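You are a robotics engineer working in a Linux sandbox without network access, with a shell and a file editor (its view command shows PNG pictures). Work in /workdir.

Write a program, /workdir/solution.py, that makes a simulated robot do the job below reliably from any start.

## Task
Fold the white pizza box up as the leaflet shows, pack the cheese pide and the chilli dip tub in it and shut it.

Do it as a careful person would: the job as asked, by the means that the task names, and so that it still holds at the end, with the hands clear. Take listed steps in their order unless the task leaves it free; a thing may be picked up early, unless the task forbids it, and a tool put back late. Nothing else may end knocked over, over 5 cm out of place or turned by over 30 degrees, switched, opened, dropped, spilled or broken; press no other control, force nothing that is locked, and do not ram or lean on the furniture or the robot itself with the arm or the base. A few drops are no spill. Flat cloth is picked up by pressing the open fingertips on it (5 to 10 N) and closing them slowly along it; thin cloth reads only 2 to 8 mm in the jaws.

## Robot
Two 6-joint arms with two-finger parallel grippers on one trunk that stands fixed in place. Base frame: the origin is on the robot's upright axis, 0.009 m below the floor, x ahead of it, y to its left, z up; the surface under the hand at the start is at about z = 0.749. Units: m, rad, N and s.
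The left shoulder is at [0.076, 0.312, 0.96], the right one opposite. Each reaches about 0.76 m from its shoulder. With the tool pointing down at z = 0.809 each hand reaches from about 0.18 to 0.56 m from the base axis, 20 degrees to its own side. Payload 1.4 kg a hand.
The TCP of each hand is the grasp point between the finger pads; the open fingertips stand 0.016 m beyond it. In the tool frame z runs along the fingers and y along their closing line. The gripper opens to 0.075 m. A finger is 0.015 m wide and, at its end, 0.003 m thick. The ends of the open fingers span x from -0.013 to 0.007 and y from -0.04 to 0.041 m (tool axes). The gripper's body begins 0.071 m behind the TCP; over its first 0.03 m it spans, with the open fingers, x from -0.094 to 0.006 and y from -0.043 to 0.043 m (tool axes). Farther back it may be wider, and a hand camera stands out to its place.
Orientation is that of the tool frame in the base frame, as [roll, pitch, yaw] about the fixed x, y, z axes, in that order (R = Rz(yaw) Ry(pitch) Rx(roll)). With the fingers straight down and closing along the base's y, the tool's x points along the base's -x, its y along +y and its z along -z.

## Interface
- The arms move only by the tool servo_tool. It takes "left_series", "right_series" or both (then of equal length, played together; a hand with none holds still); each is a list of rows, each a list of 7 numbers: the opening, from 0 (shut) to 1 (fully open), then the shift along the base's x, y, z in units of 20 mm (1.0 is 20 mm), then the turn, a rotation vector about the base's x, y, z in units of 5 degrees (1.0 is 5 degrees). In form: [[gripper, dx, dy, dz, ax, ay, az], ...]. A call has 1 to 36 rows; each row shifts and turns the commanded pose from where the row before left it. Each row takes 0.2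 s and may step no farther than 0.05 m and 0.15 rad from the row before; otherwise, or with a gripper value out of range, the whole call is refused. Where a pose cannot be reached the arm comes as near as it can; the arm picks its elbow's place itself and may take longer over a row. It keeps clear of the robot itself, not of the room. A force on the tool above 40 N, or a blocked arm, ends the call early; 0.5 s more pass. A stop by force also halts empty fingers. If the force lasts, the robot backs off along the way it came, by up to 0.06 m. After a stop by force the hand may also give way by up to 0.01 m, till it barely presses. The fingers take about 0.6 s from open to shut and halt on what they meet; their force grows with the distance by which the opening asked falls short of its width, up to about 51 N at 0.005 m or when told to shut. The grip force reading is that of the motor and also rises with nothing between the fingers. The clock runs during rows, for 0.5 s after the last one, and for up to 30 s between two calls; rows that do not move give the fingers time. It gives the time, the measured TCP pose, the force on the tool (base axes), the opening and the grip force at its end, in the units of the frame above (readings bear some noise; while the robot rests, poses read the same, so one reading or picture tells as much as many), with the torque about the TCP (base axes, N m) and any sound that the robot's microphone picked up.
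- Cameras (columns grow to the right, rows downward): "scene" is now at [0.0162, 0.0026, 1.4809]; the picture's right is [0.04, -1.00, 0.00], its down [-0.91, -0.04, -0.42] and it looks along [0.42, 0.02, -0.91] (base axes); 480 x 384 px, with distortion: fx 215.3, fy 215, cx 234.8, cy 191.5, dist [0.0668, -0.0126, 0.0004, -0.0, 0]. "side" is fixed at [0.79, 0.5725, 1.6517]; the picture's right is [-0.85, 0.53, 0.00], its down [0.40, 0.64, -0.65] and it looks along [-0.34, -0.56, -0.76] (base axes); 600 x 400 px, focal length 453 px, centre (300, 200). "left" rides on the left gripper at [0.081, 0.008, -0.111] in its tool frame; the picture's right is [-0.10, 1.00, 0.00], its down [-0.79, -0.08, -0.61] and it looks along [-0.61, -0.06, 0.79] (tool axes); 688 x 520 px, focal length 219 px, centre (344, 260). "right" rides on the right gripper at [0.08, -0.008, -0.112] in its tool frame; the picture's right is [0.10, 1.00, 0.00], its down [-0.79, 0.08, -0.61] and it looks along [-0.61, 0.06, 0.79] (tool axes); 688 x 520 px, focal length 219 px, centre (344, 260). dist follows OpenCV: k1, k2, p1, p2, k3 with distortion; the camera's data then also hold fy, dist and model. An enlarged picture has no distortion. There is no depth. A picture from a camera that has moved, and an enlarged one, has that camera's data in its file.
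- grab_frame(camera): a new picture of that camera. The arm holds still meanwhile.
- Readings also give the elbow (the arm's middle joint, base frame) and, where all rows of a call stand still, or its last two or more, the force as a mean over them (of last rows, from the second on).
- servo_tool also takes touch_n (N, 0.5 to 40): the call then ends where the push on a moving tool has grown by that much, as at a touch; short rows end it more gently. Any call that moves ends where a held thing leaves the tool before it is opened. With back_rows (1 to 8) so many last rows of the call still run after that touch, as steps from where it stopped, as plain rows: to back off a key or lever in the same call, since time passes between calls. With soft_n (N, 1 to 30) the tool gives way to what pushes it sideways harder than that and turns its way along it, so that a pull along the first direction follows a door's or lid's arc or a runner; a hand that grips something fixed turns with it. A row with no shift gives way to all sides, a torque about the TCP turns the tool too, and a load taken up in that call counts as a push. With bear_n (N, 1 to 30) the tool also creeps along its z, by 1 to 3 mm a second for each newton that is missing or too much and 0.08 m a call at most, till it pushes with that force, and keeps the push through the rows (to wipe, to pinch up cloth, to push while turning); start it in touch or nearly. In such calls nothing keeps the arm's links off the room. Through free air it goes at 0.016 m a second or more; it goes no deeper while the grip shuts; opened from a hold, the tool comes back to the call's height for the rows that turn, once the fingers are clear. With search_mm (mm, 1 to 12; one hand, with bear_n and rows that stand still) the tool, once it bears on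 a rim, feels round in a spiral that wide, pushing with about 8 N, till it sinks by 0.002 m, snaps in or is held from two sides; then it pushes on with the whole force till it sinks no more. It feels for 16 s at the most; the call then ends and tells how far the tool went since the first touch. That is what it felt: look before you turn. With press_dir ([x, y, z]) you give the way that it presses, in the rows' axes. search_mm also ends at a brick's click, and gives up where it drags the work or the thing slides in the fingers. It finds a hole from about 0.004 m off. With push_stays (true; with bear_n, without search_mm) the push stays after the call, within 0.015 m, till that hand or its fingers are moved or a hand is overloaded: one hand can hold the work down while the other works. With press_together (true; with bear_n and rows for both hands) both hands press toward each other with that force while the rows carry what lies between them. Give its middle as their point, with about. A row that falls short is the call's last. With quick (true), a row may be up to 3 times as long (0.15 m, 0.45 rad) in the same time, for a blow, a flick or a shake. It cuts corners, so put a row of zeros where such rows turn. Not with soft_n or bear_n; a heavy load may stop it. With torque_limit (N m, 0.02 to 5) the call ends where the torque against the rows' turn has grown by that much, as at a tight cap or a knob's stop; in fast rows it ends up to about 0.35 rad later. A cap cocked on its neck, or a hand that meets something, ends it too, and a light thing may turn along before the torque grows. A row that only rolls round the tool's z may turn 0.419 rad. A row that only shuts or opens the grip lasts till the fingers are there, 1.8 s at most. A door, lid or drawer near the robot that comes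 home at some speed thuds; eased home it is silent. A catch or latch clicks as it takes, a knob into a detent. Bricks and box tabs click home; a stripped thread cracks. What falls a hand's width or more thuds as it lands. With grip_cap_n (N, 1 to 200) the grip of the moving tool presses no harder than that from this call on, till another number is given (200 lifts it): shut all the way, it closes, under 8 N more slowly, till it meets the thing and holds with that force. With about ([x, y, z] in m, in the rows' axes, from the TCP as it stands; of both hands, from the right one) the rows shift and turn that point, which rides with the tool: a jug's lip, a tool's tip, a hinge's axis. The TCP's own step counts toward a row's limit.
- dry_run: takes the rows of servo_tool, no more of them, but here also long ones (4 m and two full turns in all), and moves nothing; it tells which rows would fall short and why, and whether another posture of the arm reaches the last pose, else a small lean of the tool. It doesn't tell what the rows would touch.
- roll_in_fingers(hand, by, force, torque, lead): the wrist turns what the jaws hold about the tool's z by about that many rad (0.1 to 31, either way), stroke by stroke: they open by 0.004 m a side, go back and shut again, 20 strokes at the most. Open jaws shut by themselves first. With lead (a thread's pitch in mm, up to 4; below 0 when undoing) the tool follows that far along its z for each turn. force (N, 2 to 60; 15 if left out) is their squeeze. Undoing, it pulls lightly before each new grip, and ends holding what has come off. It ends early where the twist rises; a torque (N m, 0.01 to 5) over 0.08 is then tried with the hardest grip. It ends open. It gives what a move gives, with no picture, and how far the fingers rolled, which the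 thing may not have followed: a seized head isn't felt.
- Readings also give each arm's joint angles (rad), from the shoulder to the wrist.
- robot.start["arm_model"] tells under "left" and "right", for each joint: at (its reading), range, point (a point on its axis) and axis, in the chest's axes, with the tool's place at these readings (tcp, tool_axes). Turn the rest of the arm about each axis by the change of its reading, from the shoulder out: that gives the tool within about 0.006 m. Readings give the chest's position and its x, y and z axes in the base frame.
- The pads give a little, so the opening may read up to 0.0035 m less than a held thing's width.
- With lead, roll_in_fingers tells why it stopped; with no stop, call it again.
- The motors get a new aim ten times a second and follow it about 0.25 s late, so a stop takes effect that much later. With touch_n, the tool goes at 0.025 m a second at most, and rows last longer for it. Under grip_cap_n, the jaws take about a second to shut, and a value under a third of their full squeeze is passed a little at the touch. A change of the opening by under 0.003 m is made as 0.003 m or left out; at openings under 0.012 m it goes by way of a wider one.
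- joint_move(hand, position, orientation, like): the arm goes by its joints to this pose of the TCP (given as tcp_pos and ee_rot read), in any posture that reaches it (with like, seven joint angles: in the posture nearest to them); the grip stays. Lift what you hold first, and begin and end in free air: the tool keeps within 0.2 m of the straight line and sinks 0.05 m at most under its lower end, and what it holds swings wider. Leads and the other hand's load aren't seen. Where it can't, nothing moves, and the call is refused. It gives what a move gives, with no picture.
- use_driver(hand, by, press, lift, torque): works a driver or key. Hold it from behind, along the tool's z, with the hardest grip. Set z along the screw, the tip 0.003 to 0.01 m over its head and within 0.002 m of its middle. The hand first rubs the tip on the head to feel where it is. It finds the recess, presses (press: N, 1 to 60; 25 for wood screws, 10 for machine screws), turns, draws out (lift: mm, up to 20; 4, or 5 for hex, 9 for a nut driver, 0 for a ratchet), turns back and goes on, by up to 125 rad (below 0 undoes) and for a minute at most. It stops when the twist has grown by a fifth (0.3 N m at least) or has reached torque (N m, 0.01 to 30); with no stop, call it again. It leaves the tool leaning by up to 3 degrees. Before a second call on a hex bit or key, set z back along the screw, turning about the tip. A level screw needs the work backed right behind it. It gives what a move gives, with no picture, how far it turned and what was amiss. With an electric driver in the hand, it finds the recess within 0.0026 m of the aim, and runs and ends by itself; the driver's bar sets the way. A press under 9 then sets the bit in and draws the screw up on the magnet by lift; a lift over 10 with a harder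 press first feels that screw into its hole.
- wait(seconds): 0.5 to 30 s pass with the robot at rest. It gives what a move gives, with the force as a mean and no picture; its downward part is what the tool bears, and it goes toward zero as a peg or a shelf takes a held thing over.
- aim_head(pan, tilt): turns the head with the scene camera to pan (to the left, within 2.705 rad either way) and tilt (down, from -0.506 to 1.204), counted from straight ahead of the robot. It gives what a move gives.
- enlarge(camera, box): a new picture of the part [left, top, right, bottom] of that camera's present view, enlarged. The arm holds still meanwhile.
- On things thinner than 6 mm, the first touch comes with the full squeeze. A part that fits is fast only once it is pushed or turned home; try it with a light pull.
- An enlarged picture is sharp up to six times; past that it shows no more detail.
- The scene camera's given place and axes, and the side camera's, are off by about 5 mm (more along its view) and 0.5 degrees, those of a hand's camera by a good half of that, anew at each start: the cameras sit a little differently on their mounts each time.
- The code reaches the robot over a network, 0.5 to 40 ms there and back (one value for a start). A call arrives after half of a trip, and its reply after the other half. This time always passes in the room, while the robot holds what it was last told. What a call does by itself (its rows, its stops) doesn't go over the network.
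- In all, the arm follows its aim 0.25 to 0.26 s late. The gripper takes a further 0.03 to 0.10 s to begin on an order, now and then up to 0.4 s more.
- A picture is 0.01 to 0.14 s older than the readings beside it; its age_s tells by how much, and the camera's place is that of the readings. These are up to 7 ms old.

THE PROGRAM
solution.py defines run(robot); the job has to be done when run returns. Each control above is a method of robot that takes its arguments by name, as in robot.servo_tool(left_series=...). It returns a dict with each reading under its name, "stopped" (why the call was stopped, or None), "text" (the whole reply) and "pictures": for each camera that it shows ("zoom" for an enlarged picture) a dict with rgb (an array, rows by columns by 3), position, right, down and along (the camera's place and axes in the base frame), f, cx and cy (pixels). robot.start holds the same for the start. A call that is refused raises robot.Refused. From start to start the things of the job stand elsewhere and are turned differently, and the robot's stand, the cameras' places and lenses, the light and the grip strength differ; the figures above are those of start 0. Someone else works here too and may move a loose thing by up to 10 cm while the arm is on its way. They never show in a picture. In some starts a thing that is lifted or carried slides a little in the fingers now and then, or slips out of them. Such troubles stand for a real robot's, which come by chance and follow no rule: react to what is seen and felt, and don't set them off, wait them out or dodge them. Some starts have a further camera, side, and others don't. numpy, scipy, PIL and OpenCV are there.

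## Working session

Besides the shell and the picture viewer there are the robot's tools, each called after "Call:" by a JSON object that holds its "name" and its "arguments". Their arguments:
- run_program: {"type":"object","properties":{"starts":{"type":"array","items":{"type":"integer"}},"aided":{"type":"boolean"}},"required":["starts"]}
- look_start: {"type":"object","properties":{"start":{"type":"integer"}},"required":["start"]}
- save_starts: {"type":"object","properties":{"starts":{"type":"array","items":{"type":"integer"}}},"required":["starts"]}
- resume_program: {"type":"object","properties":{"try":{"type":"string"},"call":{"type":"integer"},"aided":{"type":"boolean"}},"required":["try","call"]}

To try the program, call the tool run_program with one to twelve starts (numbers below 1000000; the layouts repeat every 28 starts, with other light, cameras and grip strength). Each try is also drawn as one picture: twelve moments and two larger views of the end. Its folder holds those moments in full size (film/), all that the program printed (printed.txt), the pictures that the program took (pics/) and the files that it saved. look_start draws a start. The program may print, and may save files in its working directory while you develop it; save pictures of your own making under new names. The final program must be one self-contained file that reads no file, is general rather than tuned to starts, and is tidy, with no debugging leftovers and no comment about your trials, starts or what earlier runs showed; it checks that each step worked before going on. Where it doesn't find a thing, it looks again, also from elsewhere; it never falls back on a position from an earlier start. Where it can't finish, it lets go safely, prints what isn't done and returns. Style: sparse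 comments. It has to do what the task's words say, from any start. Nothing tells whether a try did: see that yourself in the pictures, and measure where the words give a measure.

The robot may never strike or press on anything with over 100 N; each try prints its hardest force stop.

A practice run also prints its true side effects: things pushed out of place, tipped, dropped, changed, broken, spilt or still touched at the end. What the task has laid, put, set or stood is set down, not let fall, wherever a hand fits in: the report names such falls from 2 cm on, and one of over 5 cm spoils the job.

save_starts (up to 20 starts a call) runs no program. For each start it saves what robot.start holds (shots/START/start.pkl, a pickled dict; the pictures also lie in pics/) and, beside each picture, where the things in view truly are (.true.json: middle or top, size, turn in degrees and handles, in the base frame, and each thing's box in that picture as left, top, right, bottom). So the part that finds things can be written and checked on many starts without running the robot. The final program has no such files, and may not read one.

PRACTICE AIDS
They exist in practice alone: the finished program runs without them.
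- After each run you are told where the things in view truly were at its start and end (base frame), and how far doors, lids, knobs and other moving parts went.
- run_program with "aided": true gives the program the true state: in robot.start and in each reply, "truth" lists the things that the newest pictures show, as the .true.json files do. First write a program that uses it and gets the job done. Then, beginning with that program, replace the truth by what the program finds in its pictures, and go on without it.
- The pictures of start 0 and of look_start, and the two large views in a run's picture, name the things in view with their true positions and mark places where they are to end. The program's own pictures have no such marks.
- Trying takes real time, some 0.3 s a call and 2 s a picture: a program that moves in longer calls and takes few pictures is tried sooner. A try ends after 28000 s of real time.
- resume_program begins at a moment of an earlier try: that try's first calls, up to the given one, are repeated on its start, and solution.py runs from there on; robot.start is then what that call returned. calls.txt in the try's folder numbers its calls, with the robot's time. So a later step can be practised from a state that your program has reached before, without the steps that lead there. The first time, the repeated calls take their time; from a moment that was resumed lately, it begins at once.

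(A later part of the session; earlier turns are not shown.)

```bash
cd /workdir && cat src/70_job.py | head -c 29000
```

```text
LEANS = sorted(product((0, 12, 24, 36), (0, 12, 24, 36)), key=lambda lean: np.hypot(*lean))


def pressing(hand, origin, point, rotation, force, hover=70):
    x, y = point
    path = Path(hand, origin).to((x, y, hover), rotation, 0)
    return path.to((x, y, 14), part="press").to((x, y, 1), speed=40).to((x, y, 3), force=(0, 0, -force))


def let_go(path, hover=70):
    x, y, _ = path.rows[-1].point
    return path.to(force=(0, 0, 0), part="leave").to((x, y, hover))


def on_panel(angles, name, point):
    """Where a point of the flat blank (mm) gets to when the panels are folded so."""
    return apply(Box(np.eye(4), angles).frame_of(name), mm(*point)) / MM


def arc(start, end, step=8):
    return np.linspace(start, end, 1 + int(np.ceil(abs(end - start) / step)))


def rest_after(angle):
    """The angle that a crease springs back to."""
    return 0.6 * angle - 3


def in_plane(slant, camera):
    """A hand that lies in the flat blank's plane, from the lid's end (slant 0) or its right (90); camera 1 toward the base."""
    return turn(-EZ * rad(slant)) @ np.array([[camera, 0, 0], [0, 0, -1], [0, camera, 0.0]])


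def roll_under(path, y, flattest):
    """Lift the side's edge by friction, and walk the finger's pad under it from one corner to the other."""
    path.to((173, y, 65), attitude(0, 7, 0, 8), OPEN, edge=-7)
    path.to((172, y, 12), part="down").to((171, y, -7), speed=40)
    path.to((168, y, -3), part="under", speed=20).to((164, y, -1), force=(-3.5, 0, -1.5), speed=5)
    path.to((164, y, 16), force=(-3.5, 0, 0), speed=30)
    for out, back, yaw in ((7, 30, 8), (15, 30, -8), (35, 25, -8), (flattest - 5, 15, -8)):
        path.to(rotation=attitude(0, out, back, yaw), speed=30)
    path.to((154, y, 7), attitude(0, flattest), force=(-1, 0, 0), speed=30)


class Job(Bench):
    def crowding(self, poses, room):
        rim = apply(poses[..., None, :, :], EDGE_POINT[EDGE_CUT][::5])
        return (np.maximum(room - self.plan.at(self.space, rim).min(-1), 0) / 0.01) ** 2

    def work_place(self):
        """A pose for the blank, lid away from the robot, that both hands reach and that is clear of other things."""
        x, y, yaw = np.array(list(product(np.arange(0.33, 0.48, 0.01), np.arange(-0.2, 0.1, 0.01), range(-16, 17, 4)))).T
        poses = level(np.c_[x, y, 0 * x + self.table], rad(yaw - 90))
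        front = apply(poses[:, None], mm((-135, -120, 0), (135, -120, 0)))
        beside = apply(poses[:, None], mm((-185, -10, 0), (185, -10, 0)))
        cost = ((x - 0.38) / 0.04) ** 2 + (y / 0.05) ** 2 + (yaw / 10) ** 2 + self.crowding(poses, 0.03)
        cost += (np.maximum(0.38 - x - 0.22 * abs(rad(yaw)), 0) / 0.008) ** 2
        cost += (np.maximum(self.plan.at(self.overhang, front).max(-1) + 0.005, 0) / 0.01) ** 2
        cost += (np.maximum(0.05 - self.plan.at(self.space, beside).min(-1), 0) / 0.01) ** 2
        return poses[cost.argmin()]

    def slide_way(self, goal):
        """Poses that take the blank to the goal, clear of other things and on the table."""
        start, end = (apply(pose, BLANK_MIDDLE) for pose in (self.box.pose, goal))
        detours = np.array(list(product(np.arange(-0.12, 0.121, 0.015), np.arange(-0.21, 0.121, 0.015), [0])))
        bends = (norm(detours[:, None] - detours, axis=-1) / 0.03) ** 2
        straight = norm(detours, axis=1).argmin()
        short = wrap(bearing(goal[:3, 0]) - self.box.yaw)
        ways = []
        for angle in [short] + [short - np.sign(short) * 2 * np.pi] * int(abs(short) > rad(140)):
            t = np.linspace(0, 1, max(6, int(abs(angle) / rad(10)) + 2))
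            poses = level((start + np.outer(t, end - start))[:, None] + detours, 0.0)
            poses = poses @ level(np.zeros(3), self.box.yaw + t * angle)[:, None] @ level(-BLANK_MIDDLE, 0.0)
            costs = self.crowding(poses, 0.035)
            costs += (np.maximum(self.plan.at(self.overhang, apply(poses, BLANK_MIDDLE)) + 0.21, 0) / 0.02) ** 2
            total, steps = np.where(np.arange(len(detours)) == straight, 0, np.inf), []
            for cost in costs[1:]:
                steps.append((total + bends).argmin(1))
                total = (total + bends).min(1) + cost + 1
            nodes = [straight]
            for step in steps[::-1]:
                nodes.insert(0, step[nodes[0]])
            ways.append((total[straight], poses[np.arange(len(t)), nodes]))
        return min(ways, key=lambda way: way[0])[1]

    def drag_paths(self, hand, way):
        spots = mm(*[(s * x, y, 0) for s in (1, -1) for x, y in
                     ((143, -45), (143, 0), (143, 45), (95, -140), (95, 170), (95, 220), (70, 262), (0, 262), (0, -140))])
        tracks = apply(way[:, None], spots)
        middles = apply(way, BLANK_MIDDLE)[:, None]
        merit = (hand.side * (middles - tracks)[..., 1]).min(0)
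        merit -= np.maximum(norm((tracks - hand.shoulder)[..., :2], axis=-1).max(0) - 0.45, 0)
        merit -= self.plan.at(self.overhang, tracks).max(0) > -0.03
        origin = level(self.table * EZ, rad(-90))
        for i in np.argsort(-merit)[:3]:
            track = apply(inverse(origin), tracks[:, i]) / MM * [hand.side, 1, 0]
            for (out, back), spin in product(LEANS, (45, 90, 0)):
                path = pressing(hand, origin, track[0, :2], attitude(spin, out, back), 7, hover=45)
                for before, point in zip(track, track[1:]):
                    pull = unit(point - before) * min(2.8, norm(track[-1] - track[0]) / 4)
                    path.to(point + 3 * EZ, force=pull - 7 * EZ, part="drag", speed=60)
                yield let_go(path, 45)

    def place_blank(self):
        self.survey()
        goal = self.work_place()
        for _ in range(10):
            way = self.slide_way(goal)
            self.clear_tub(way)
            miss = difference(goal, self.box.pose)
            log("  goal", goal[:2, 3], deg(bearing(goal[:3, 0])), "miss", (miss[:2] * 1000).round(), deg(miss[5]).round())  #dev
            if norm(miss[:3]) < 0.015 and abs(miss[5]) < rad(5):
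                return
            way = way[:8]
            right = self.room().best(self.drag_paths(self.right, way))
            left = self.room(right).best(self.drag_paths(self.left, way))
            self.travel(self.room(), left, right)
            if self.sight(self.right):
                for part in ("press", "drag", "leave"):
                    self.play(left[part], right[part])
                self.box = Box(way[-1])
            self.look()
            self.survey()
        raise Failed("the blank does not slide into place")

    def tub_paths(self, spot):
        origin = level(self.tub - TUB_HEIGHT * EZ, rad(-90))
        x, y, _ = apply(inverse(origin), spot) / MM
        for lean, yaw in product((0, 12, 24, 36), (0, 30, -30, 60, 90, -60)):
            path = Path(self.right, origin).to((0, 0, 65), attitude(0, 0, lean, yaw), OPEN)
            path.to((0, 0, 13), part="down", speed=50).to(gap=30, part="grip")
            path.to((0, 0, 27), part="carry").to((x, y, 27)).to((x, y, 10), speed=30)
            yield path.to(gap=OPEN, part="leave").to().to((x, y, 65))

    def clear_tub(self, way):
        """Set the tub aside if it stands where the blank or the hands have to go."""
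        if self.tub is None:
            raise Failed("the tub is not in sight")
        swept = cKDTree(apply(way[:, None], GRID[covers(GRID)]).reshape(-1, 3)[:, :2])
        beside = apply(way[-1], mm((190, -10, 0), (160, -120, 0), (170, 150, 0)))[:, :2]

        def space(points):
            return np.minimum(swept.query(points[..., :2])[0], cKDTree(beside).query(points[..., :2])[0] - 0.025)

        if space(self.tub) > 0.055:
            return
        spots = np.array(list(product(np.arange(0.27, 0.52, 0.015), np.arange(-0.56, -0.15, 0.015), [self.table])))
        cost = norm(spots - self.tub, axis=1) + 10 * np.maximum(0.1 - space(spots), 0)
        cost += 20 * np.maximum(self.plan.at(self.overhang, spots) + 0.06, 0)
        cost += 5 * np.maximum(0.035 - self.plan.at(self.space, spots), 0)
        spot = spots[cost.argmin()]
        for _ in range(3):
            path = self.room(without=["tub"]).best(self.tub_paths(spot))
            self.travel(self.room(), path)
            expected, self.tub = self.tub, find_tub(Plan(self.hand_view(self.right), self.tub, 0.15, 0.001))
            log("  tub", expected, self.tub, "to", spot)  #dev
            if self.tub is None:
                raise Failed("the tub is not where it was seen")
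            if norm(self.tub - expected) < 0.006:
                break
        path.origin = level(self.tub - TUB_HEIGHT * EZ, rad(-90))
        self.play(path["down"])
        self.play(path["grip"], grip_cap_n=8)
        self.call("wait", seconds=1)
        self.play(path["carry"])
        self.play(path["leave"])
        self.tub = spot + TUB_HEIGHT * EZ
        self.park(self.room())

    def holding(self, hand, spots, force, room, leans=LEANS[:9]):
        return room.best(let_go(pressing(hand, self.box.pose, spot, attitude(spin, out, back), force))
                         for spot in spots for (out, back), spin in product(leans, (0, 30, -30, 60, 90, -60)))

    def approach(self, *paths):
        """Bring the hands over their work, and make sure that the box is still there."""
        self.travel(self.room(), *paths)
        if not self.sight(paths[0].hand):
            raise Failed("the box is not where it was seen")

    def hand_over(self, leaving, holding):
        self.play(leaving["leave"])
        self.travel(self.room(), holding)
        self.play(holding["press"])

    def side_paths(self, hand, angle):
        """Get a finger under a flat side, or behind one that stands, and fold it to an angle."""
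        now = self.box[sided(hand.side, "side")]
        for flattest, y, back in product((55, 48, 42), (-10, -35, 15), (0, 12, 24)):
            path = Path(hand, self.box.pose, finger=1)

            def push(angles, part):
                for a in angles:
                    point = on_panel({"right side": a}, "right side", (155, y, 0))
                    force = np.interp(a, (15, 130, 150), (2, 4, 16)) * (part == "fold") * turn(-EY * rad(a))[:, 2]
                    path.to(point, attitude(0, np.clip(66 - 0.75 * a, 0, flattest), back), force=force, edge=0, part=part)

            if now > 25:
                path.to((175, y, 70), attitude(0, np.clip(80 - 0.75 * now, 0, flattest), back), OPEN)
                path.to((175, y, 15), part="down")
                push([now - 12], "down")
            else:
                roll_under(path, y, flattest)
            push(arc(max(now - 4, 15), angle), "fold")
            push(arc(angle, rest_after(angle) - 12, 12), "ease")
            yield path.to((140, y, 70), part="leave")

    def stopping(self, hand, y, room):
        """Keep the blank from sliding toward this hand, but leave it free to tip."""
        angle = self.box[sided(hand.side, "side")]
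        if angle < 25:
            return self.holding(hand, [(145, y)], 18, room)

        def path(lean, back):
            way = Path(hand, self.box.pose).to((165, y, 70), attitude(0, lean + 90 - angle, back), 0)
            way.to((134, y, 3), part="press").to((127, y, 2), speed=20).to((127, y, 0), force=(0, 0, -9))
            return way.to(force=(0, 0, 0), part="leave").to((140, y, 10)).to((165, y, 70))

        return room.best((path(*leans) for leans in product((24, 16, 32), (0, 12, 24))), touching=0.06)

    def fold_side(self, hand, angle):
        name, helper = sided(hand.side, "side"), self.other(hand)
        work = self.room(without=[name]).best(self.side_paths(hand, angle))
        room = self.room(work)
        hold = self.holding(helper, [(x, y) for x in (10, 35, 60) for y in (0, -30, 30)], 24, room)
        if self.box[name] > 25:
            self.approach(work, hold)
            self.play(work["down"], hold["press"])
        else:
            stop = self.stopping(helper, work.rows[0].point[1], room)
            self.approach(work, stop)
            self.play(work["down"], stop["press"])
            self.play(work["under"])
            self.hand_over(stop, hold)
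        self.follow(work["fold"], 23)
        self.call("wait", seconds=10)
        self.ease_off(work, hold)
        self.look(**{name: (0, angle)}, **{sided(hand.side, end): (-16, 6) for end in ("front ear", "back ear")})

    def ease_off(self, work, hold):
        self.play(work["ease"])
        self.play(work["leave"])
        self.play(hold["leave"])

    def turn_paths(self, hand, side, name, grips, goal, gap, skew=0):
        """Pinch a panel and turn it about its crease; the paths that get nearest to the goal come first."""
        box = self.box.seen_from(side)
        now, paths = box[name], []
        for point, rotation in grips:
            def at(angle, spin=None, rise=0):
                T, S = (box.folded({name: a}).frame_of(name) for a in (angle, angle if spin is None else spin))
                return apply(T, mm(*point)) / MM - rise * S[:3, :3] @ rotation[:, 2], S[:3, :3] @ rotation

            angles = arc(now + skew, goal, 6)
            probe = Path(hand, self.box.pose, side=side, rows=[Row("", *at(a), 0, (0, 0, 0), 0) for a in angles])
            angles = angles[probe.solve()[3] > 0.12]
            if len(angles) < 2 or abs(angles[0] - now) > 52:
                continue
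            first, last = angles[[0, -1]]
            path = Path(hand, self.box.pose, side=side).to(*at(now, first, 45), gap).to(*at(now, first), part="down")
            path.to(*at(first), 0, part="grip", speed=30).to()
            for a in arc(first, last, 14):
                path.to(*at(a), part="fold")
            for a in arc(last, max(rest_after(last) + 5, first), 14):
                path.to(*at(a), part="ease")
            path.to(*at(min(a, rest_after(last) + 8), a), gap - 10, speed=30).to()
            path.to(*at(min(a, rest_after(last) + 8), a, 45), part="leave")
            paths.append((abs(goal - last) // 10, path))
        return [path for _, path in sorted(paths, key=lambda pair: pair[0])]

    def fold_ear(self, hand, end, angle):
        name, way = sided(hand.side, end + " ear"), 1 if end == "back" else -1
        upright = turn(EY * np.pi / 2)
        grips = [((146, way * y, 1.5), upright @ attitude(spin + 90 - 90 * way, 0, -way * lean))
                 for lean in (0, -12, 12, -22) for y, spin in ((107, 0), (114, 180))]
        work = self.room(without=[name]).best(self.turn_paths(hand, hand.side, sided(1, end + " ear"), grips, angle, 36), touching=0.04)
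        hold = self.holding(self.other(hand), [(x, y) for x in (30, 55, 80) for y in (0, -20, 20)], 16, self.room(work))
        self.approach(work, hold)
        self.play(work["down"], hold["press"])
        self.play(work["grip"], grip_cap_n=40)
        self.play(work["fold"])
        self.call("wait", seconds=6)
        self.ease_off(work, hold)
        self.look(**{sided(hand.side, "side"): (60, 110), name: (-15, 140)})

    def tip_paths(self, hand, wall, angle):
        """Hold a side and stand the box on a wall that lies on the table, which folds that wall."""
        box, panel = self.box.seen_from(hand.side), PANELS[wall]
        way = panel.out[1]
        for shift, lean in product((0.09, 0.12, 0.06, 0.15, 0.03), (-20, -12) if way < 0 else (32, 24, 16)):
            grip = box.frame_of("right side") @ frame(turn(EY * np.pi / 2) @ attitude(0, 0, lean), mm(140, -30 * way - 4, 1.5))

            def at(a, rise=0):
                R = turn(-panel.axis * rad(a))
                T = frame(R, panel.pivot - R @ panel.pivot - shift * panel.out * np.interp(a, (15, 55, 90), (0, 1, 0.9))) @ grip
                return T[:3, 3] / MM + rise * EZ, T[:3, :3]

            path = Path(hand, self.box.pose).to(*at(0, 50), 36).to(*at(0), part="down")
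            path.to(gap=0, part="grip", speed=30).to()
            for a in arc(0, angle):
                path.to(*at(a), force=(0, 0, -np.interp(a, (0, 20, 55, 75), (0, 2, 2, 7))), part="fold")
            for a in arc(angle, 0):
                path.to(*at(a), force=(0, 0, -np.interp(a, (0, 25), (9, 0))), part="ease")
            yield path.to().to(force=(0, 0, 0)).to(gap=36, part="leave").to().to(*at(0, 50))

    def raise_wall(self, wall, angle):
        paths = (path for pair in zip(*(self.tip_paths(hand, wall, angle) for hand in self.hands)) for path in pair)
        work = self.room(without=["base"]).best(paths)
        self.approach(work)
        self.play(work["down"])
        self.play(work["grip"], grip_cap_n=50)
        self.play(work["fold"])
        snap(self, "scene")  #dev
        self.call("wait", seconds=8)
        self.play(work["ease"])
        self.play(work["leave"])
        self.look(**{wall: (0, 90)})

    def bracing(self, hand, room):
        """Hold a side upright, pressing the box onto the table."""
        x = on_panel({"right side": self.box[sided(hand.side, "side")]}, "right side", (140, 0, 1.5))[0]

        def path(y, back):
            way = Path(hand, self.box.pose).to((x, y, 70), attitude(0, 0, back), 36)
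            way.to((x, y, 14), part="press").to((122, y, 4), speed=40).to((121.5, y, 3), gap=0, force=(0, 0, -2), speed=30)
            way.to().to(force=(0, 0, -20))
            return way.to(force=(0, 0, 0), part="leave").to(gap=36).to().to((x, y, 70))

        return room.best((path(*place) for place in ((8, 0), (14, 10), (20, 20))), touching=0.05)

    def roll_paths(self, hand):
        """One finger tips the inner wall over the ears; the other then backs the front wall, and both squeeze."""
        now = self.box["front"]
        for x, out in product((20, 45, 67), (28, 36, 18)):
            def point(front, bend):
                rim = min(0.85 * bend, 90)
                edge = on_panel({"front": front, "rim": rim, "inner": bend - rim}, "inner", (x, -165, 0))
                overlap = np.interp(bend, (115, 155), (12, 3))
                return edge + turn(-EX * rad(max(front + bend, 110))) @ (0, overlap, -1) - 1.5 * EY

            def push(force, slope):
                return force * turn(-EX * rad(slope))[:, 1]

            path = Path(hand, self.box.pose, finger=1).to(point(now, 0) + (0, -10, 35), attitude(90, out), 0, edge=4)
            path.to(point(now, 0) + (0, -8, -4), part="down")
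            for front in arc(now, 90, 7):
                path.to(point(front, max(front - 70, 0) / 2), force=push(2, front - 85), part="tip")
            for bend in arc(20, 140, 9):
                front = np.interp(bend, (60, 90), (91, 89.5))
                spot = point(front, bend)
                path.to(spot, gap=min(bend - 20, spot[1] + 86), force=push(7, bend - 2), part="fold")
            path.to((x, -46, 20), gap=28, force=(0, -3, -3), part="squeeze", speed=40)
            path.to((x, -46, 10), force=(0, -1, -8), speed=20).to((x, -46, 12), force=(0, 0, -1))
            path.to((x, -62, 15), gap=13, speed=15).to((x, -64, 15), gap=0).to().to()
            path.to(force=(0, 0, -8), part="seat").to((x, -65, 5), force=(0, 0, -18), speed=10).to()
            path.to(force=(0, 0, 0), part="ease").to(gap=16).to().to(gap=28).to()
            yield path.to((x, -65, 70), part="leave")

    def roll_front(self):
        work = self.room(without=["front"]).best(p for pair in zip(*map(self.roll_paths, self.hands)) for p in pair)
        hold = self.bracing(self.other(work.hand), self.room(work))
        self.approach(work, hold)
        self.play(work["down"], hold["press"], grip_cap_n=40)
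        self.play(work["tip"])
        self.clicks = 0
        self.follow(work["fold"], 16)
        self.play(work["squeeze"], grip_cap_n=50)
        self.play(work["seat"], grip_cap_n=13)
        self.ease_off(work, hold)
        self.box = self.box.folded({"front": 90, "rim": 82, "inner": 98, "left side": 89, "right side": 89})
        self.look(front=(20, 93))

    def poking(self, hand, point, force):
        """Press down on a point of the box with shut fingers."""
        def path(spin, out):
            way = Path(hand, self.box.pose).to(np.add(point, (0, 0, 25)), attitude(spin, out), 0)
            way.to(np.add(point, (0, 0, 5)), part="press").to(point, speed=15).to(force=(0, 0, -force)).to()
            return way.to(force=(0, 0, 0), part="leave").to(np.add(point, (0, 0, 30)))

        return self.room(without=["base"]).best(path(spin, out) for out in (0, 12, 24) for spin in (0, 20, -20))

    def seat_tabs(self, hand, force):
        work = self.poking(hand, (40, -65, 49), force)
        self.approach(work)
        self.play(work["press"])
        self.play(work["leave"])
        self.look()

    def shift_paths(self, hand, goal):
        move = inverse(self.box.pose) @ goal
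        for x, out in product((0, 40), (15, 30)):
            point = apply(move, mm(hand.side * x, -68, 28)) / MM * [hand.side, 1, 1]
            path = Path(hand, self.box.pose).to((x, -68, 70), attitude(90, out), 36).to((x, -68, 28), part="down")
            path.to(gap=0, part="grip").to().to()
            path.to(point, attitude(90, out, 0, hand.side * deg(bearing(move[:3, 0]))), part="slide", speed=50).to()
            yield path.to(gap=30, part="leave").to().to(point + 45 * EZ)

    def shift_box(self):
        """Slide the box by its front wall to where both hands reach the lid."""
        self.survey()
        x, y, yaw = np.array(list(product(np.arange(0.32, 0.42, 0.005), np.arange(-0.16, 0.08, 0.01), range(-12, 13, 3)))).T
        poses = level(np.c_[x, y, 0 * x + self.table], rad(yaw - 90))
        front = apply(poses[:, None], mm((-123, -73, 0), (123, -73, 0)))
        outline = apply(poses[:, None] @ inverse(self.box.pose), self.box.cloud()[::7])
        cost = ((x - 0.32) / 0.02) ** 2 + (y / 0.04) ** 2 + (yaw / 6) ** 2
        cost += (np.maximum(self.plan.at(self.overhang, front).max(-1) + 0.008, 0) / 0.003) ** 2
        cost += (np.maximum(0.035 - self.plan.at(self.space, outline).min(-1), 0) / 0.005) ** 2
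        goal = poses[cost.argmin()]
        log("  shift to", goal[:2, 3], deg(bearing(goal[:3, 0])))  #dev
        work = self.room(without=["base"]).best(p for pair in zip(*(self.shift_paths(h, goal) for h in self.hands)) for p in pair)
        self.approach(work)
        self.play(work["down"])
        self.play(work["grip"], grip_cap_n=20)
        self.play(work["slide"])
        self.play(work["leave"])
        self.box = Box(goal, self.box.angles)
        self.look()

    def lift_paths(self, hand, angle):
        """A finger gets under a wing's edge, lifts the lid by it, and bends it on over the upright back wall."""
        now = self.box["back"] + self.box["lid"]
        for y, lean, yaw in product((215, 200, 185), (40, 46, 33), (0, -15)):
            def under(slope, lid):
                edge = on_panel({"back": slope - lid, "lid": lid}, "right wing", (153.7, y, 0))
                depth = np.interp(slope, (90, 125), (17, 4))
                return edge - (17 * np.sin(rad(lean)) + 17 - depth, -depth / 2, depth * np.cos(rad(lean)))

            rest = rest_after(angle)
            first, last = under(now - 3, self.box["lid"]), under(36 + rest, rest)
            path = Path(hand, self.box.pose).to(first + (35, 0, 50), attitude(-90, lean, 0, yaw), 0, edge=6)
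            path.to(first + (28, 0, 0), part="down").to(first, speed=40)
            for slope in arc(now, 91 + angle):
                force = 2 * turn(EX * rad(slope))[:, 2] - EX * (slope < 90)
                path.to(under(slope, max(slope - 91, self.box["lid"])), force=force, part="fold", speed=70)
            for t in np.linspace(0.9, 0, 10):
                slope = 36 + rest + t * (55 + angle - rest)
                path.to(under(slope, rest + t * (angle - rest)), force=t * turn(EX * rad(slope))[:, 2], part="ease")
            yield path.to(last + (35, 0, 0), part="leave").to(last + (45, 0, 40))

    def lift_back(self, angle):
        paths = (self.lift_paths(hand, angle) for hand in self.hands[::-1])
        work = self.room(without=["back"]).best(path for pair in zip(*paths) for path in pair)
        room = self.room(work, extra=[self.box.folded({"back": 91, "lid": lid}).cloud() for lid in arc(0, angle + 3)])
        hold = self.holding(self.other(work.hand), [(x, y) for y in (0, 15) for x in (10, 40, 70)], 18, room,
                            [(out, back) for back in (30, 38) for out in (0, 15, 30)])
        self.approach(hold, work)
        self.play(work["down"], hold["press"])
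        self.play(work["fold"])
        self.call("wait", seconds=10)
        self.ease_off(work, hold)
        self.box = self.box.folded({"lid": rest_after(angle)})
        self.look(back=(10, 70), lid=(0, 50))

    def turn_in(self, name, paths, angle, seconds):
        """Fold a wing or the flap with one of these paths while the other hand holds the box down."""
        others = [self.box.face(other) for other in ("left wing", "right wing") if other != name]
        work = self.room(without=["lid"], extra=others).best(paths, touching=0.03)
        log("   turn", work.hand.name, work["grip"].rows[0].rotation[:, 2], work["fold"].rows[-1].rotation[:, 2])  #dev
        hold = self.holding(self.other(work.hand), [(x, y) for x in (40, 70, 95) for y in (0, -30)], 16, self.room(work))
        self.approach(hold, work)
        self.play(work["down"], hold["press"])
        self.play(work["grip"], grip_cap_n=45)
        self.play(work["fold"])
        self.call("wait", seconds=seconds)
        self.ease_off(work, hold)
        self.box = self.box.folded({name: rest_after(angle)})
        self.look(back=(25, 70), lid=(0, 50), **{name: (0, 110)})

    def fold_wing(self, hand, side, angle, seconds):
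        grips = [((140, y, 1.5), in_plane(slant, 1)) for slant in ((65, 50, 80, 35) if side == hand.side else (80, 70, 90, 60))
                 for y in (205, 185)]
        self.turn_in(sided(side, "wing"), self.turn_paths(hand, side, "right wing", grips, angle, 48, 32), angle, seconds)

    def fold_flap(self, angle):
        grips = [((x, 268, 1.5), in_plane(slant, 1)) for x in (60, 20, -20, 85) for slant in (30, 45, 15)]
        paths = [path for hand in self.hands[::-1] for path in self.turn_paths(hand, hand.side, "flap", grips, angle, 48, 25)]
        self.turn_in("flap", paths, angle, 1)
```

```bash
cd /workdir && cat src/40_vision.py src/60_bench.py
```

```text
class View:
    """A picture and the camera that took it."""

    def __init__(self, picture, correction=np.eye(4), gains=(1, 1, 1)):
        axes = turn(rotvec(np.array([picture["right"], picture["down"], picture["along"]]).T))
        self.given = frame(axes, picture["position"])
        self.pose = correction @ self.given
        self.focal = np.array([picture["f"], picture.get("fy", picture["f"])])
        self.middle = np.array([picture["cx"], picture["cy"]])
        self.distortion = picture.get("dist", [0] * 5)
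        self.rgb = cv2.GaussianBlur(np.asarray(picture["rgb"], np.float32), (0, 0), 0.7) * np.float32(gains) + 8
        r, g, b = self.rgb.transpose(2, 0, 1)
        self.greenness = np.clip(1 - np.maximum(r, b) / g, 0, 0.25)
        greenish = (self.greenness > 0.06) & (g > 1.15 * b) & (g > 30)
        usual = np.median(np.r_[self.greenness[greenish], 0.12])
        self.green = (greenish & (self.greenness > 0.45 * usual)).astype(np.float32)
        self.card = ((self.rgb.min(2) > 0.68 * self.rgb.max(2)) & (b > 40)) * (1 - self.green)
        self.white = self.card * (b > 85)
        self.paleness = np.log(b) - 2 * self.greenness
        brown = cv2.morphologyEx(cv2.GaussianBlur(np.log(r / b), (0, 0), 0.8), cv2.MORPH_TOPHAT, np.ones((7, 7)))
        self.cuts = cv2.dilate(np.clip(brown / 0.06 - 0.5, 0, 1), np.ones((2, 2)))

    @property
    def eye(self):
        return self.pose[:3, 3]

    def project(self, points):
        p = (points - self.eye) @ self.pose[:3, :3]
        xy = np.clip(p[..., :2] / np.maximum(p[..., 2:], 1e-3), -1.7, 1.7)
        r2 = dot(xy, xy)[..., None]
        k1, k2, _, _, k3 = self.distortion
        return self.middle + self.focal * xy * (1 + k1 * r2 + k2 * r2 ** 2 + k3 * r2 ** 3)

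    def at(self, image, points):
        return sample(image, self.project(points))


def sample(image, pixels):
    if not pixels.size:
        return np.zeros(pixels.shape[:-1] + image.shape[2:])
    grid = (pixels - 0.5).astype(np.float32).reshape(-1, pixels.shape[-2], 2)
    return cv2.remap(image, grid, None, cv2.INTER_LINEAR).reshape(pixels.shape[:-1] + image.shape[2:])


def edge_pixels(view, box, skip=()):
    """The box's outline in a view: index, place, pixel, and outward direction in the picture."""
    index, points, out = box.outline(view.eye, skip)
    pixels = view.project(points)
    along = view.project(points + 0.001 * np.cross(out, box.frames[EDGE_OWNER[index], :3, 2])) - pixels
    normal = unit(along[:, ::-1] * [-1, 1])
    return index, points, pixels, normal * np.sign(dot(normal, view.project(points + 0.001 * out) - pixels))[:, None]


def edge_profiles(view, pixels, normal, offsets):
    """How sharply card ends at these offsets from each pixel."""
    n = normal[:, None]
    line = pixels[:, None] + n * offsets[:, None]
    inside = ((line > 5) & (line < np.array(view.white.shape[::-1]) - 5)).all(-1)
    step = sample(view.paleness, line - n) - sample(view.paleness, line + n)
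    step *= sample(view.rgb[..., 2].copy(), line) / (sample(view.rgb[..., 2].copy(), line - 2.5 * n) + 1)
    step = np.maximum(step, 2 * (sample(view.greenness, line + n) - sample(view.greenness, line - n)))
    return step * inside * (sample(view.card, line - 2.5 * n) > 0.5)


Fit = namedtuple("Fit", "box information share count")


def fit_box(views, box, spread, free=(), reaches=(8, 5, 3, 2, 2), skip=()):
    """Lay the box's outline on the edges in the views. Spread: how far its pose may be off; free: panels to turn."""
    spreads = np.r_[spread, [rad(10) * (name in free) for name in NAMES]]
    x, first = np.zeros(len(spreads)), box
    for reach in reaches:
        slopes, misses, owners, expected = [], [], [], []
        pivots = apply(box.frames, np.array([p.pivot for p in PANELS.values()]))
        axes = np.einsum("nij,nj->ni", box.frames[:, :3, :3], [p.axis for p in PANELS.values()])
        offsets = np.arange(-reach, reach + 0.01, 0.25)
        for view in views:
            index, points, pixels, normal = edge_pixels(view, box, skip)
            step = edge_profiles(view, pixels, normal, offsets)
            best = (step * (1 - 0.3 * (offsets / reach) ** 2)).argmax(1)
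            good = (step.max(1) > 0.08) & (abs(offsets[best]) < reach)
            pull = np.stack([dot(view.project(points + 1e-4 * e) - pixels, normal) for e in np.eye(3)], 1) / 1e-4
            swing = dot(np.cross(axes, points[:, None] - pivots), pull[:, None]) * CARRIED.T[EDGE_OWNER[index]]
            slopes.append(np.c_[pull, np.cross(points - box.centre, pull), swing][good])
            misses.append(offsets[best][good])
            owners.append(EDGE_OWNER[index][good])
            expected.append(EDGE_OWNER[index])
        slopes, misses, owners, expected = map(np.concatenate, (slopes, misses, owners, expected))
        J, change = slopes * spreads, np.zeros(len(x))
        for scale in np.geomspace(reach, reach / 5, 5):
            trust = 1 / (1 + ((misses - J @ change) / scale) ** 2) / max(1, reach / 3) ** 2
            change = np.linalg.solve(J.T * trust @ J + np.eye(len(x)), J.T * trust @ misses - x)
        x += change
        moved = x * spreads
        box = Box(nudged(first.pose, moved), {name: first[name] + a for name, a in zip(NAMES, deg(moved[6:]))})
    count = np.bincount(owners[abs(misses - J @ change) < 1], minlength=len(NAMES))
    share = count / np.maximum(np.bincount(expected, minlength=len(NAMES)), 1)
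    return Fit(box, slopes.T * trust @ slopes, dict(zip(NAMES, share)), count.sum())


class Plan:
    """A level square about a centre, as seen from above."""

    def __init__(self, view, centre, half, cell):
        self.centre, self.cell, self.count = np.array(centre), cell, int(half / cell)
        self.points = self.centre + self.patch(half)
        self.rgb, self.green, self.white = (view.at(image, self.points) for image in (view.rgb, view.green, view.white))

    def patch(self, half):
        n = int(half / self.cell)
        return self.cell * np.moveaxis(np.mgrid[-n:n + 1, -n:n + 1, :1], 0, -1)[:, :, 0]

    def at(self, image, points):
        cells = np.clip(np.round((points - self.centre) / self.cell).astype(int) + self.count, 0, 2 * self.count)
        return image[cells[..., 0], cells[..., 1]]

    def distance_to(self, mask):
        outside, inside = (cv2.distanceTransform(m.astype(np.uint8), cv2.DIST_L2, 5) for m in (~mask, mask))
        return self.cell * (np.minimum(outside, 1e3) - np.minimum(inside, 1e3))

    def match(self, layers, yaws=(0,)):
        """The best sum of (image, template) pairs over all places and yaws: score and pose."""
        best = (-np.inf,)
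        for yaw in yaws:
            score = 0
            for image, template in layers:
                spin = cv2.getRotationMatrix2D((len(template) // 2,) * 2, float(yaw), 1)
                template = cv2.warpAffine(np.float32(template), spin, template.shape)
                score += cv2.filter2D(np.float32(image), -1, template, borderType=cv2.BORDER_CONSTANT)
            best = max(best, (score.max(), np.unravel_index(score.argmax(), score.shape), yaw))
        return best[0], level(self.points[best[1]], rad(best[2]))


def mean_over(mask):
    return mask / mask.sum()


def covers(points, grow=0.0):
    return np.any([within(p.corners, points, grow) for p in PANELS.values()], axis=0)


def whole_table(view, height):
    return Plan(view, (0.4, 0, height), 0.72, 0.004)


def find_blank(view, height):
    plan = whole_table(view, height)
    patch = plan.patch(0.33)
    card = covers(patch, 0.001)
    shape = np.where(plan.distance_to(card) < -0.025, 0.3, 2.0 * card - covers(patch, 0.025))
    return Box(plan.match([(plan.white - plan.green, shape)], range(0, 360, 4))[1])


def find_tub(plan):
    """The middle of the tub's lid, a red label in a white ring, if the plan shows it."""
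    r, g, b = plan.rgb.transpose(2, 0, 1) + 1
    red = np.clip(4 * (r - g) / r - 0.6, 0, 1) * (g - b < 0.2 * r) * (r > 60)
    radius = norm(plan.patch(0.036), axis=-1)
    label, ring, around = (mean_over((radius >= a) & (radius < b)) for a, b in mm((0, 16), (17, 24), (25, 35)))
    score, pose = plan.match([(red, label - ring), (plan.white, ring - label - 0.2 * around), (plan.green, -label - ring)])
    return pose[:3, 3] if score > 0.6 else None


def white_balance(view, box):
    colours = view.at(view.rgb, box.cloud())[view.at(view.white, box.cloud()) > 0.9] - 8
    colour = np.median(colours, 0) if len(colours) > 50 else np.ones(3)
    return colour.mean() / colour


def best_move(view, box, moves, blur, skip=()):
    """The one of these moves after which the box's outline has card inside it and table outside it."""
    _, points, _, normal = (column[::3] for column in edge_pixels(view, box, skip))
    pixels = view.project(apply(moves[:, None], points))
    inner, outer = (pixels + s * normal * view.focal / norm(points - view.eye, axis=1)[:, None] for s in (-blur, blur))
    score = dot(sample(view.card, inner), sample(view.green, outer)) - sample(view.green, inner).sum(-1)
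    return Box(moves[score.argmax()] @ box.pose, box.angles)


def camera_turns(view, span):
    turns = turn(rad(list(product(np.linspace(-span, span, 7), repeat=3))))
    return frame(turns, view.eye - turns @ view.eye)


def slides(box, span, count):
    steps = np.linspace(-span, span, count)
    x, y, yaw = np.array(list(product(steps, steps, 5 * steps))).T
    return box.pose @ level(np.c_[x, y, 0 * x], yaw) @ inverse(box.pose)


def support(view, box, name):
    """How well the view bears out this panel and those that hang on it."""
    carried = CARRIED[NAMES.index(name)]
    faces = np.vstack([apply(T, points) for T, points, moves in zip(box.frames, FACE_POINTS, carried) if moves])
    index, _, pixels, normal = edge_pixels(view, box)
    step = edge_profiles(view, pixels, normal, np.arange(-1.5, 1.6, 0.75))
    cuts, points = box.cuts(view.eye)
    edges = (np.clip(step.max(1) / 0.2, 0, 1) - 0.35)[carried[EDGE_OWNER[index]] & ~np.isin(index, cuts)]
    cores = (view.at(view.cuts, points) - 0.35)[carried[EDGE_OWNER[cuts]]]
    return edges.sum() + 2 * cores.sum() - 0.5 * view.at(view.green, faces).sum()


def find_angle(view, box, name, low, high):
    for step in (4.0, 1.5):
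        box = max((box.folded({name: angle}) for angle in np.arange(low, high + 0.1, step)), key=lambda b: support(view, b, name))
        low, high = box[name] - 3, box[name] + 3
    return box


def find_box(view, box, ranges):
    """The box near where it was, and the angles of the panels for which ranges are given."""
    spread = [0.01, 0.01, 0, 0, 0, 0.05]
    box = best_move(view, box, slides(box, 0.028, 15), 0.004, ranges)
    box = fit_box([view], box, spread, reaches=(5, 3, 2), skip=ranges).box
    for name, span in ranges.items():
        box = find_angle(view, box, name, *span)
    return fit_box([view], box, spread, ranges, (3, 2, 2))


TUB_HEIGHT = 0.032
BLANK_MIDDLE = mm(0, 54, 0)


class Bench(Rig):
    """Keeps track of the things on the table."""

    def __init__(self, robot):
        super().__init__(robot)
        self.table = self.left.shoulder[2] - 0.22
        self.correction, self.gains = np.eye(4), (1, 1, 1)
        self.box = self.tub = self.wide = None
        self.clutter = np.zeros((1, 3))

    def room(self, *paths, without=(), extra=()):
        points = [self.clutter, *extra]
        if self.box and "base" not in without:
            points.append(self.box.cloud(without))
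        if self.tub is not None and "tub" not in without:
            points.append(self.tub + 0.025 * heading(np.arange(0, 6.2, 0.3)))
        return Room(self.table, np.vstack(points), [sweep(path) for path in paths])

    def scene(self):
        self.wide = View(self.robot.grab_frame(camera="scene")["pictures"]["scene"], self.correction, self.gains)
        return self.wide

    def close_up(self, points, border=12):
        pixels = self.wide.project(points)
        size = self.wide.white.shape[::-1]
        corners = np.clip([pixels.min(0) - border, pixels.max(0) + border], 0, size).astype(int)
        reply = self.robot.enlarge(camera="scene", box=corners.ravel().tolist())
        return View(reply["pictures"]["zoom"], self.correction, self.gains)

    def hand_view(self, hand):
        self.call("wait", seconds=0.5)
        view = View(self.robot.grab_frame(camera=hand.name)["pictures"][hand.name], gains=hand.gains)
        view.pose = hand.true_pose(hand.q) @ hand.mount @ twist(hand.errors[16:])
        return view

    def first_look(self):
        """Find the flat blank, which then serves as the gauge for the table and the head's camera."""
        self.park(self.room())
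        for pan in (0, 0.3, -0.3):
            self.call("aim_head", pan=pan, tilt=1.1)
            view = self.scene()
            fit = fit_box([view], find_blank(view, self.table), [0.02] * 3 + [0, 0, 0.1], reaches=(4, 3, 2, 2))
            if fit.count > 220:
                break
        else:
            raise Failed("the flat box is not in sight")
        self.gains = white_balance(view, fit.box)
        seen = fit_box([self.close_up(fit.box.cloud())], fit.box, [0.01] * 3 + [0.008, 0.008, 0.03]).box
        self.box = Box(level(seen.centre, seen.yaw))
        self.correction = self.box.pose @ inverse(seen.pose)
        self.table = self.box.centre[2]

    def look(self, **ranges):
        """With the hands away, find the box again, and the angles of the panels named."""
        self.park(self.room())
        ranges = {name.replace("_", " "): span for name, span in ranges.items()}
        box = self.box
        for attempt in range(3):
            if attempt:
                box = best_move(self.scene(), self.box, slides(self.box, 0.07 * attempt, 23), 0.008)
            view = self.close_up(np.r_[box.cloud(), box.folded({name: span[0] for name, span in ranges.items()}).cloud()])
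            fit = find_box(view, box, ranges)
            keep_look(self, box, ranges)  #dev
            if fit.count > 0.6 * len(fit.box.outline(view.eye)[0]):
                self.box = fit.box
                compare(self, fit, view)  #dev
                return
        raise Failed("the box is not in sight")

    def survey(self):
        """Map the free table, the things that stand on it, and the tub."""
        view = self.scene()
        self.tub = find_tub(whole_table(view, self.table + TUB_HEIGHT))
        self.plan = plan = whole_table(view, self.table)
        flat = plan.points.reshape(-1, 3)
        card = np.isfinite(self.box.depths(view.eye, flat).min(0)).reshape(plan.green.shape)
        free = (plan.green > 0.5) | (plan.distance_to(card) < 0.012)
        if self.tub is not None:
            free |= norm(np.cross(unit(plan.points - view.eye), self.tub - 0.016 * EZ - view.eye), axis=-1) < 0.042
        free = cv2.medianBlur(free.astype(np.uint8), 5)
        labels = cv2.connectedComponents(free)[1]
        cloth = (labels == plan.at(labels, self.box.centre)) & (plan.distance_to(plan.green > 0.5) < -0.005)
        hull = cv2.convexHull(cv2.findNonZero(cloth.astype(np.uint8)))
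        self.overhang = plan.distance_to(cv2.fillConvexPoly(0 * free, hull, 1) > 0)
        taken = (free == 0) & (self.overhang < -0.025) & (plan.points[..., 0] > 0.2)
        self.space = plan.distance_to(taken)
        self.clutter = np.r_[[np.zeros(3)], plan.points[taken] + np.outer(np.where(self.space[taken] < -0.02, 0.028, 0.007), EZ)]

    def sight(self, hand):
        """Look at the box with a hand's camera and learn from it how the arm truly stands."""
        view = self.hand_view(hand)
        known = len(hand.sightings) > 5
        guess = best_move(view, self.box, camera_turns(view, 7), 0.008)
        near = fit_box([view], self.box, [0.005] * 3 + [0.02] * 3, reaches=(6, 4, 3, 2, 2))
        far = fit_box([view], guess, [0.02] * 3 + [0.1] * 3, reaches=(12, 8, 5, 3, 2, 2))
        fit = far if far.count > (1.3 if known else 1) * near.count else near
        moved = norm(apply(self.box.pose @ inverse(fit.box.pose), hand.tip()) - hand.tip())
        log("    sight", hand.name, fit.count, round(moved * 1000, 1))  #dev
        if fit.count < 80 or moved > (0.008 if known else 0.04):
            return False
        if not hand.sightings:
            hand.gains = white_balance(view, fit.box)
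        doubt = inverse(fit.information[:6, :6] + 100 * np.eye(6)) + np.diag([0.0004] * 3 + [0.002] * 3) ** 2
        hand.sightings.append((hand.q, hand.mount, inverse(view.pose) @ fit.box.pose,
                               self.box.pose, np.linalg.cholesky(inverse(doubt)).T))
        hand.calibrate()
        return True

    def calibrate(self):
        stances = [((90, -40, 110), 0, 0, 10), ((150, -40, 70), 0, 45, 0), ((130, -90, 60), 0, 10, 25),
                   ((40, -90, 70), 90, 0, 0), ((90, -20, 90), 90, 25, 15), ((120, 0, 70), 140, 10, 10),
                   ((20, -40, 60), 45, 15, 10), ((60, -30, 70), -45, 10, 20), ((130, -60, 60), -20, 0, 0),
                   ((90, 30, 130), 30, 30, 35)]
        for hand in self.hands:
            if len(hand.sightings) > 6:
                continue
            middle = np.clip(apply(self.box.pose, BLANK_MIDDLE), [0.42, -0.06, 0], [0.44, 0.06, 1])
            for point, spin, out, back in stances:
                room = self.room()
                self.travel(room, room.best(Path(hand, level(middle, rad(-90))).to(point, attitude(spin, out + a, back + b), OPEN)
                                            for a, b in ((0, 0), (10, 10), (0, -15), (20, 20), (20, -20), (-20, 0))))
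                self.sight(hand)
            self.park(self.room())
            if len(hand.sightings) <= 6:
                hand.sightings = []
                raise Failed("the %s hand's camera does not find the box" % hand.name)
```

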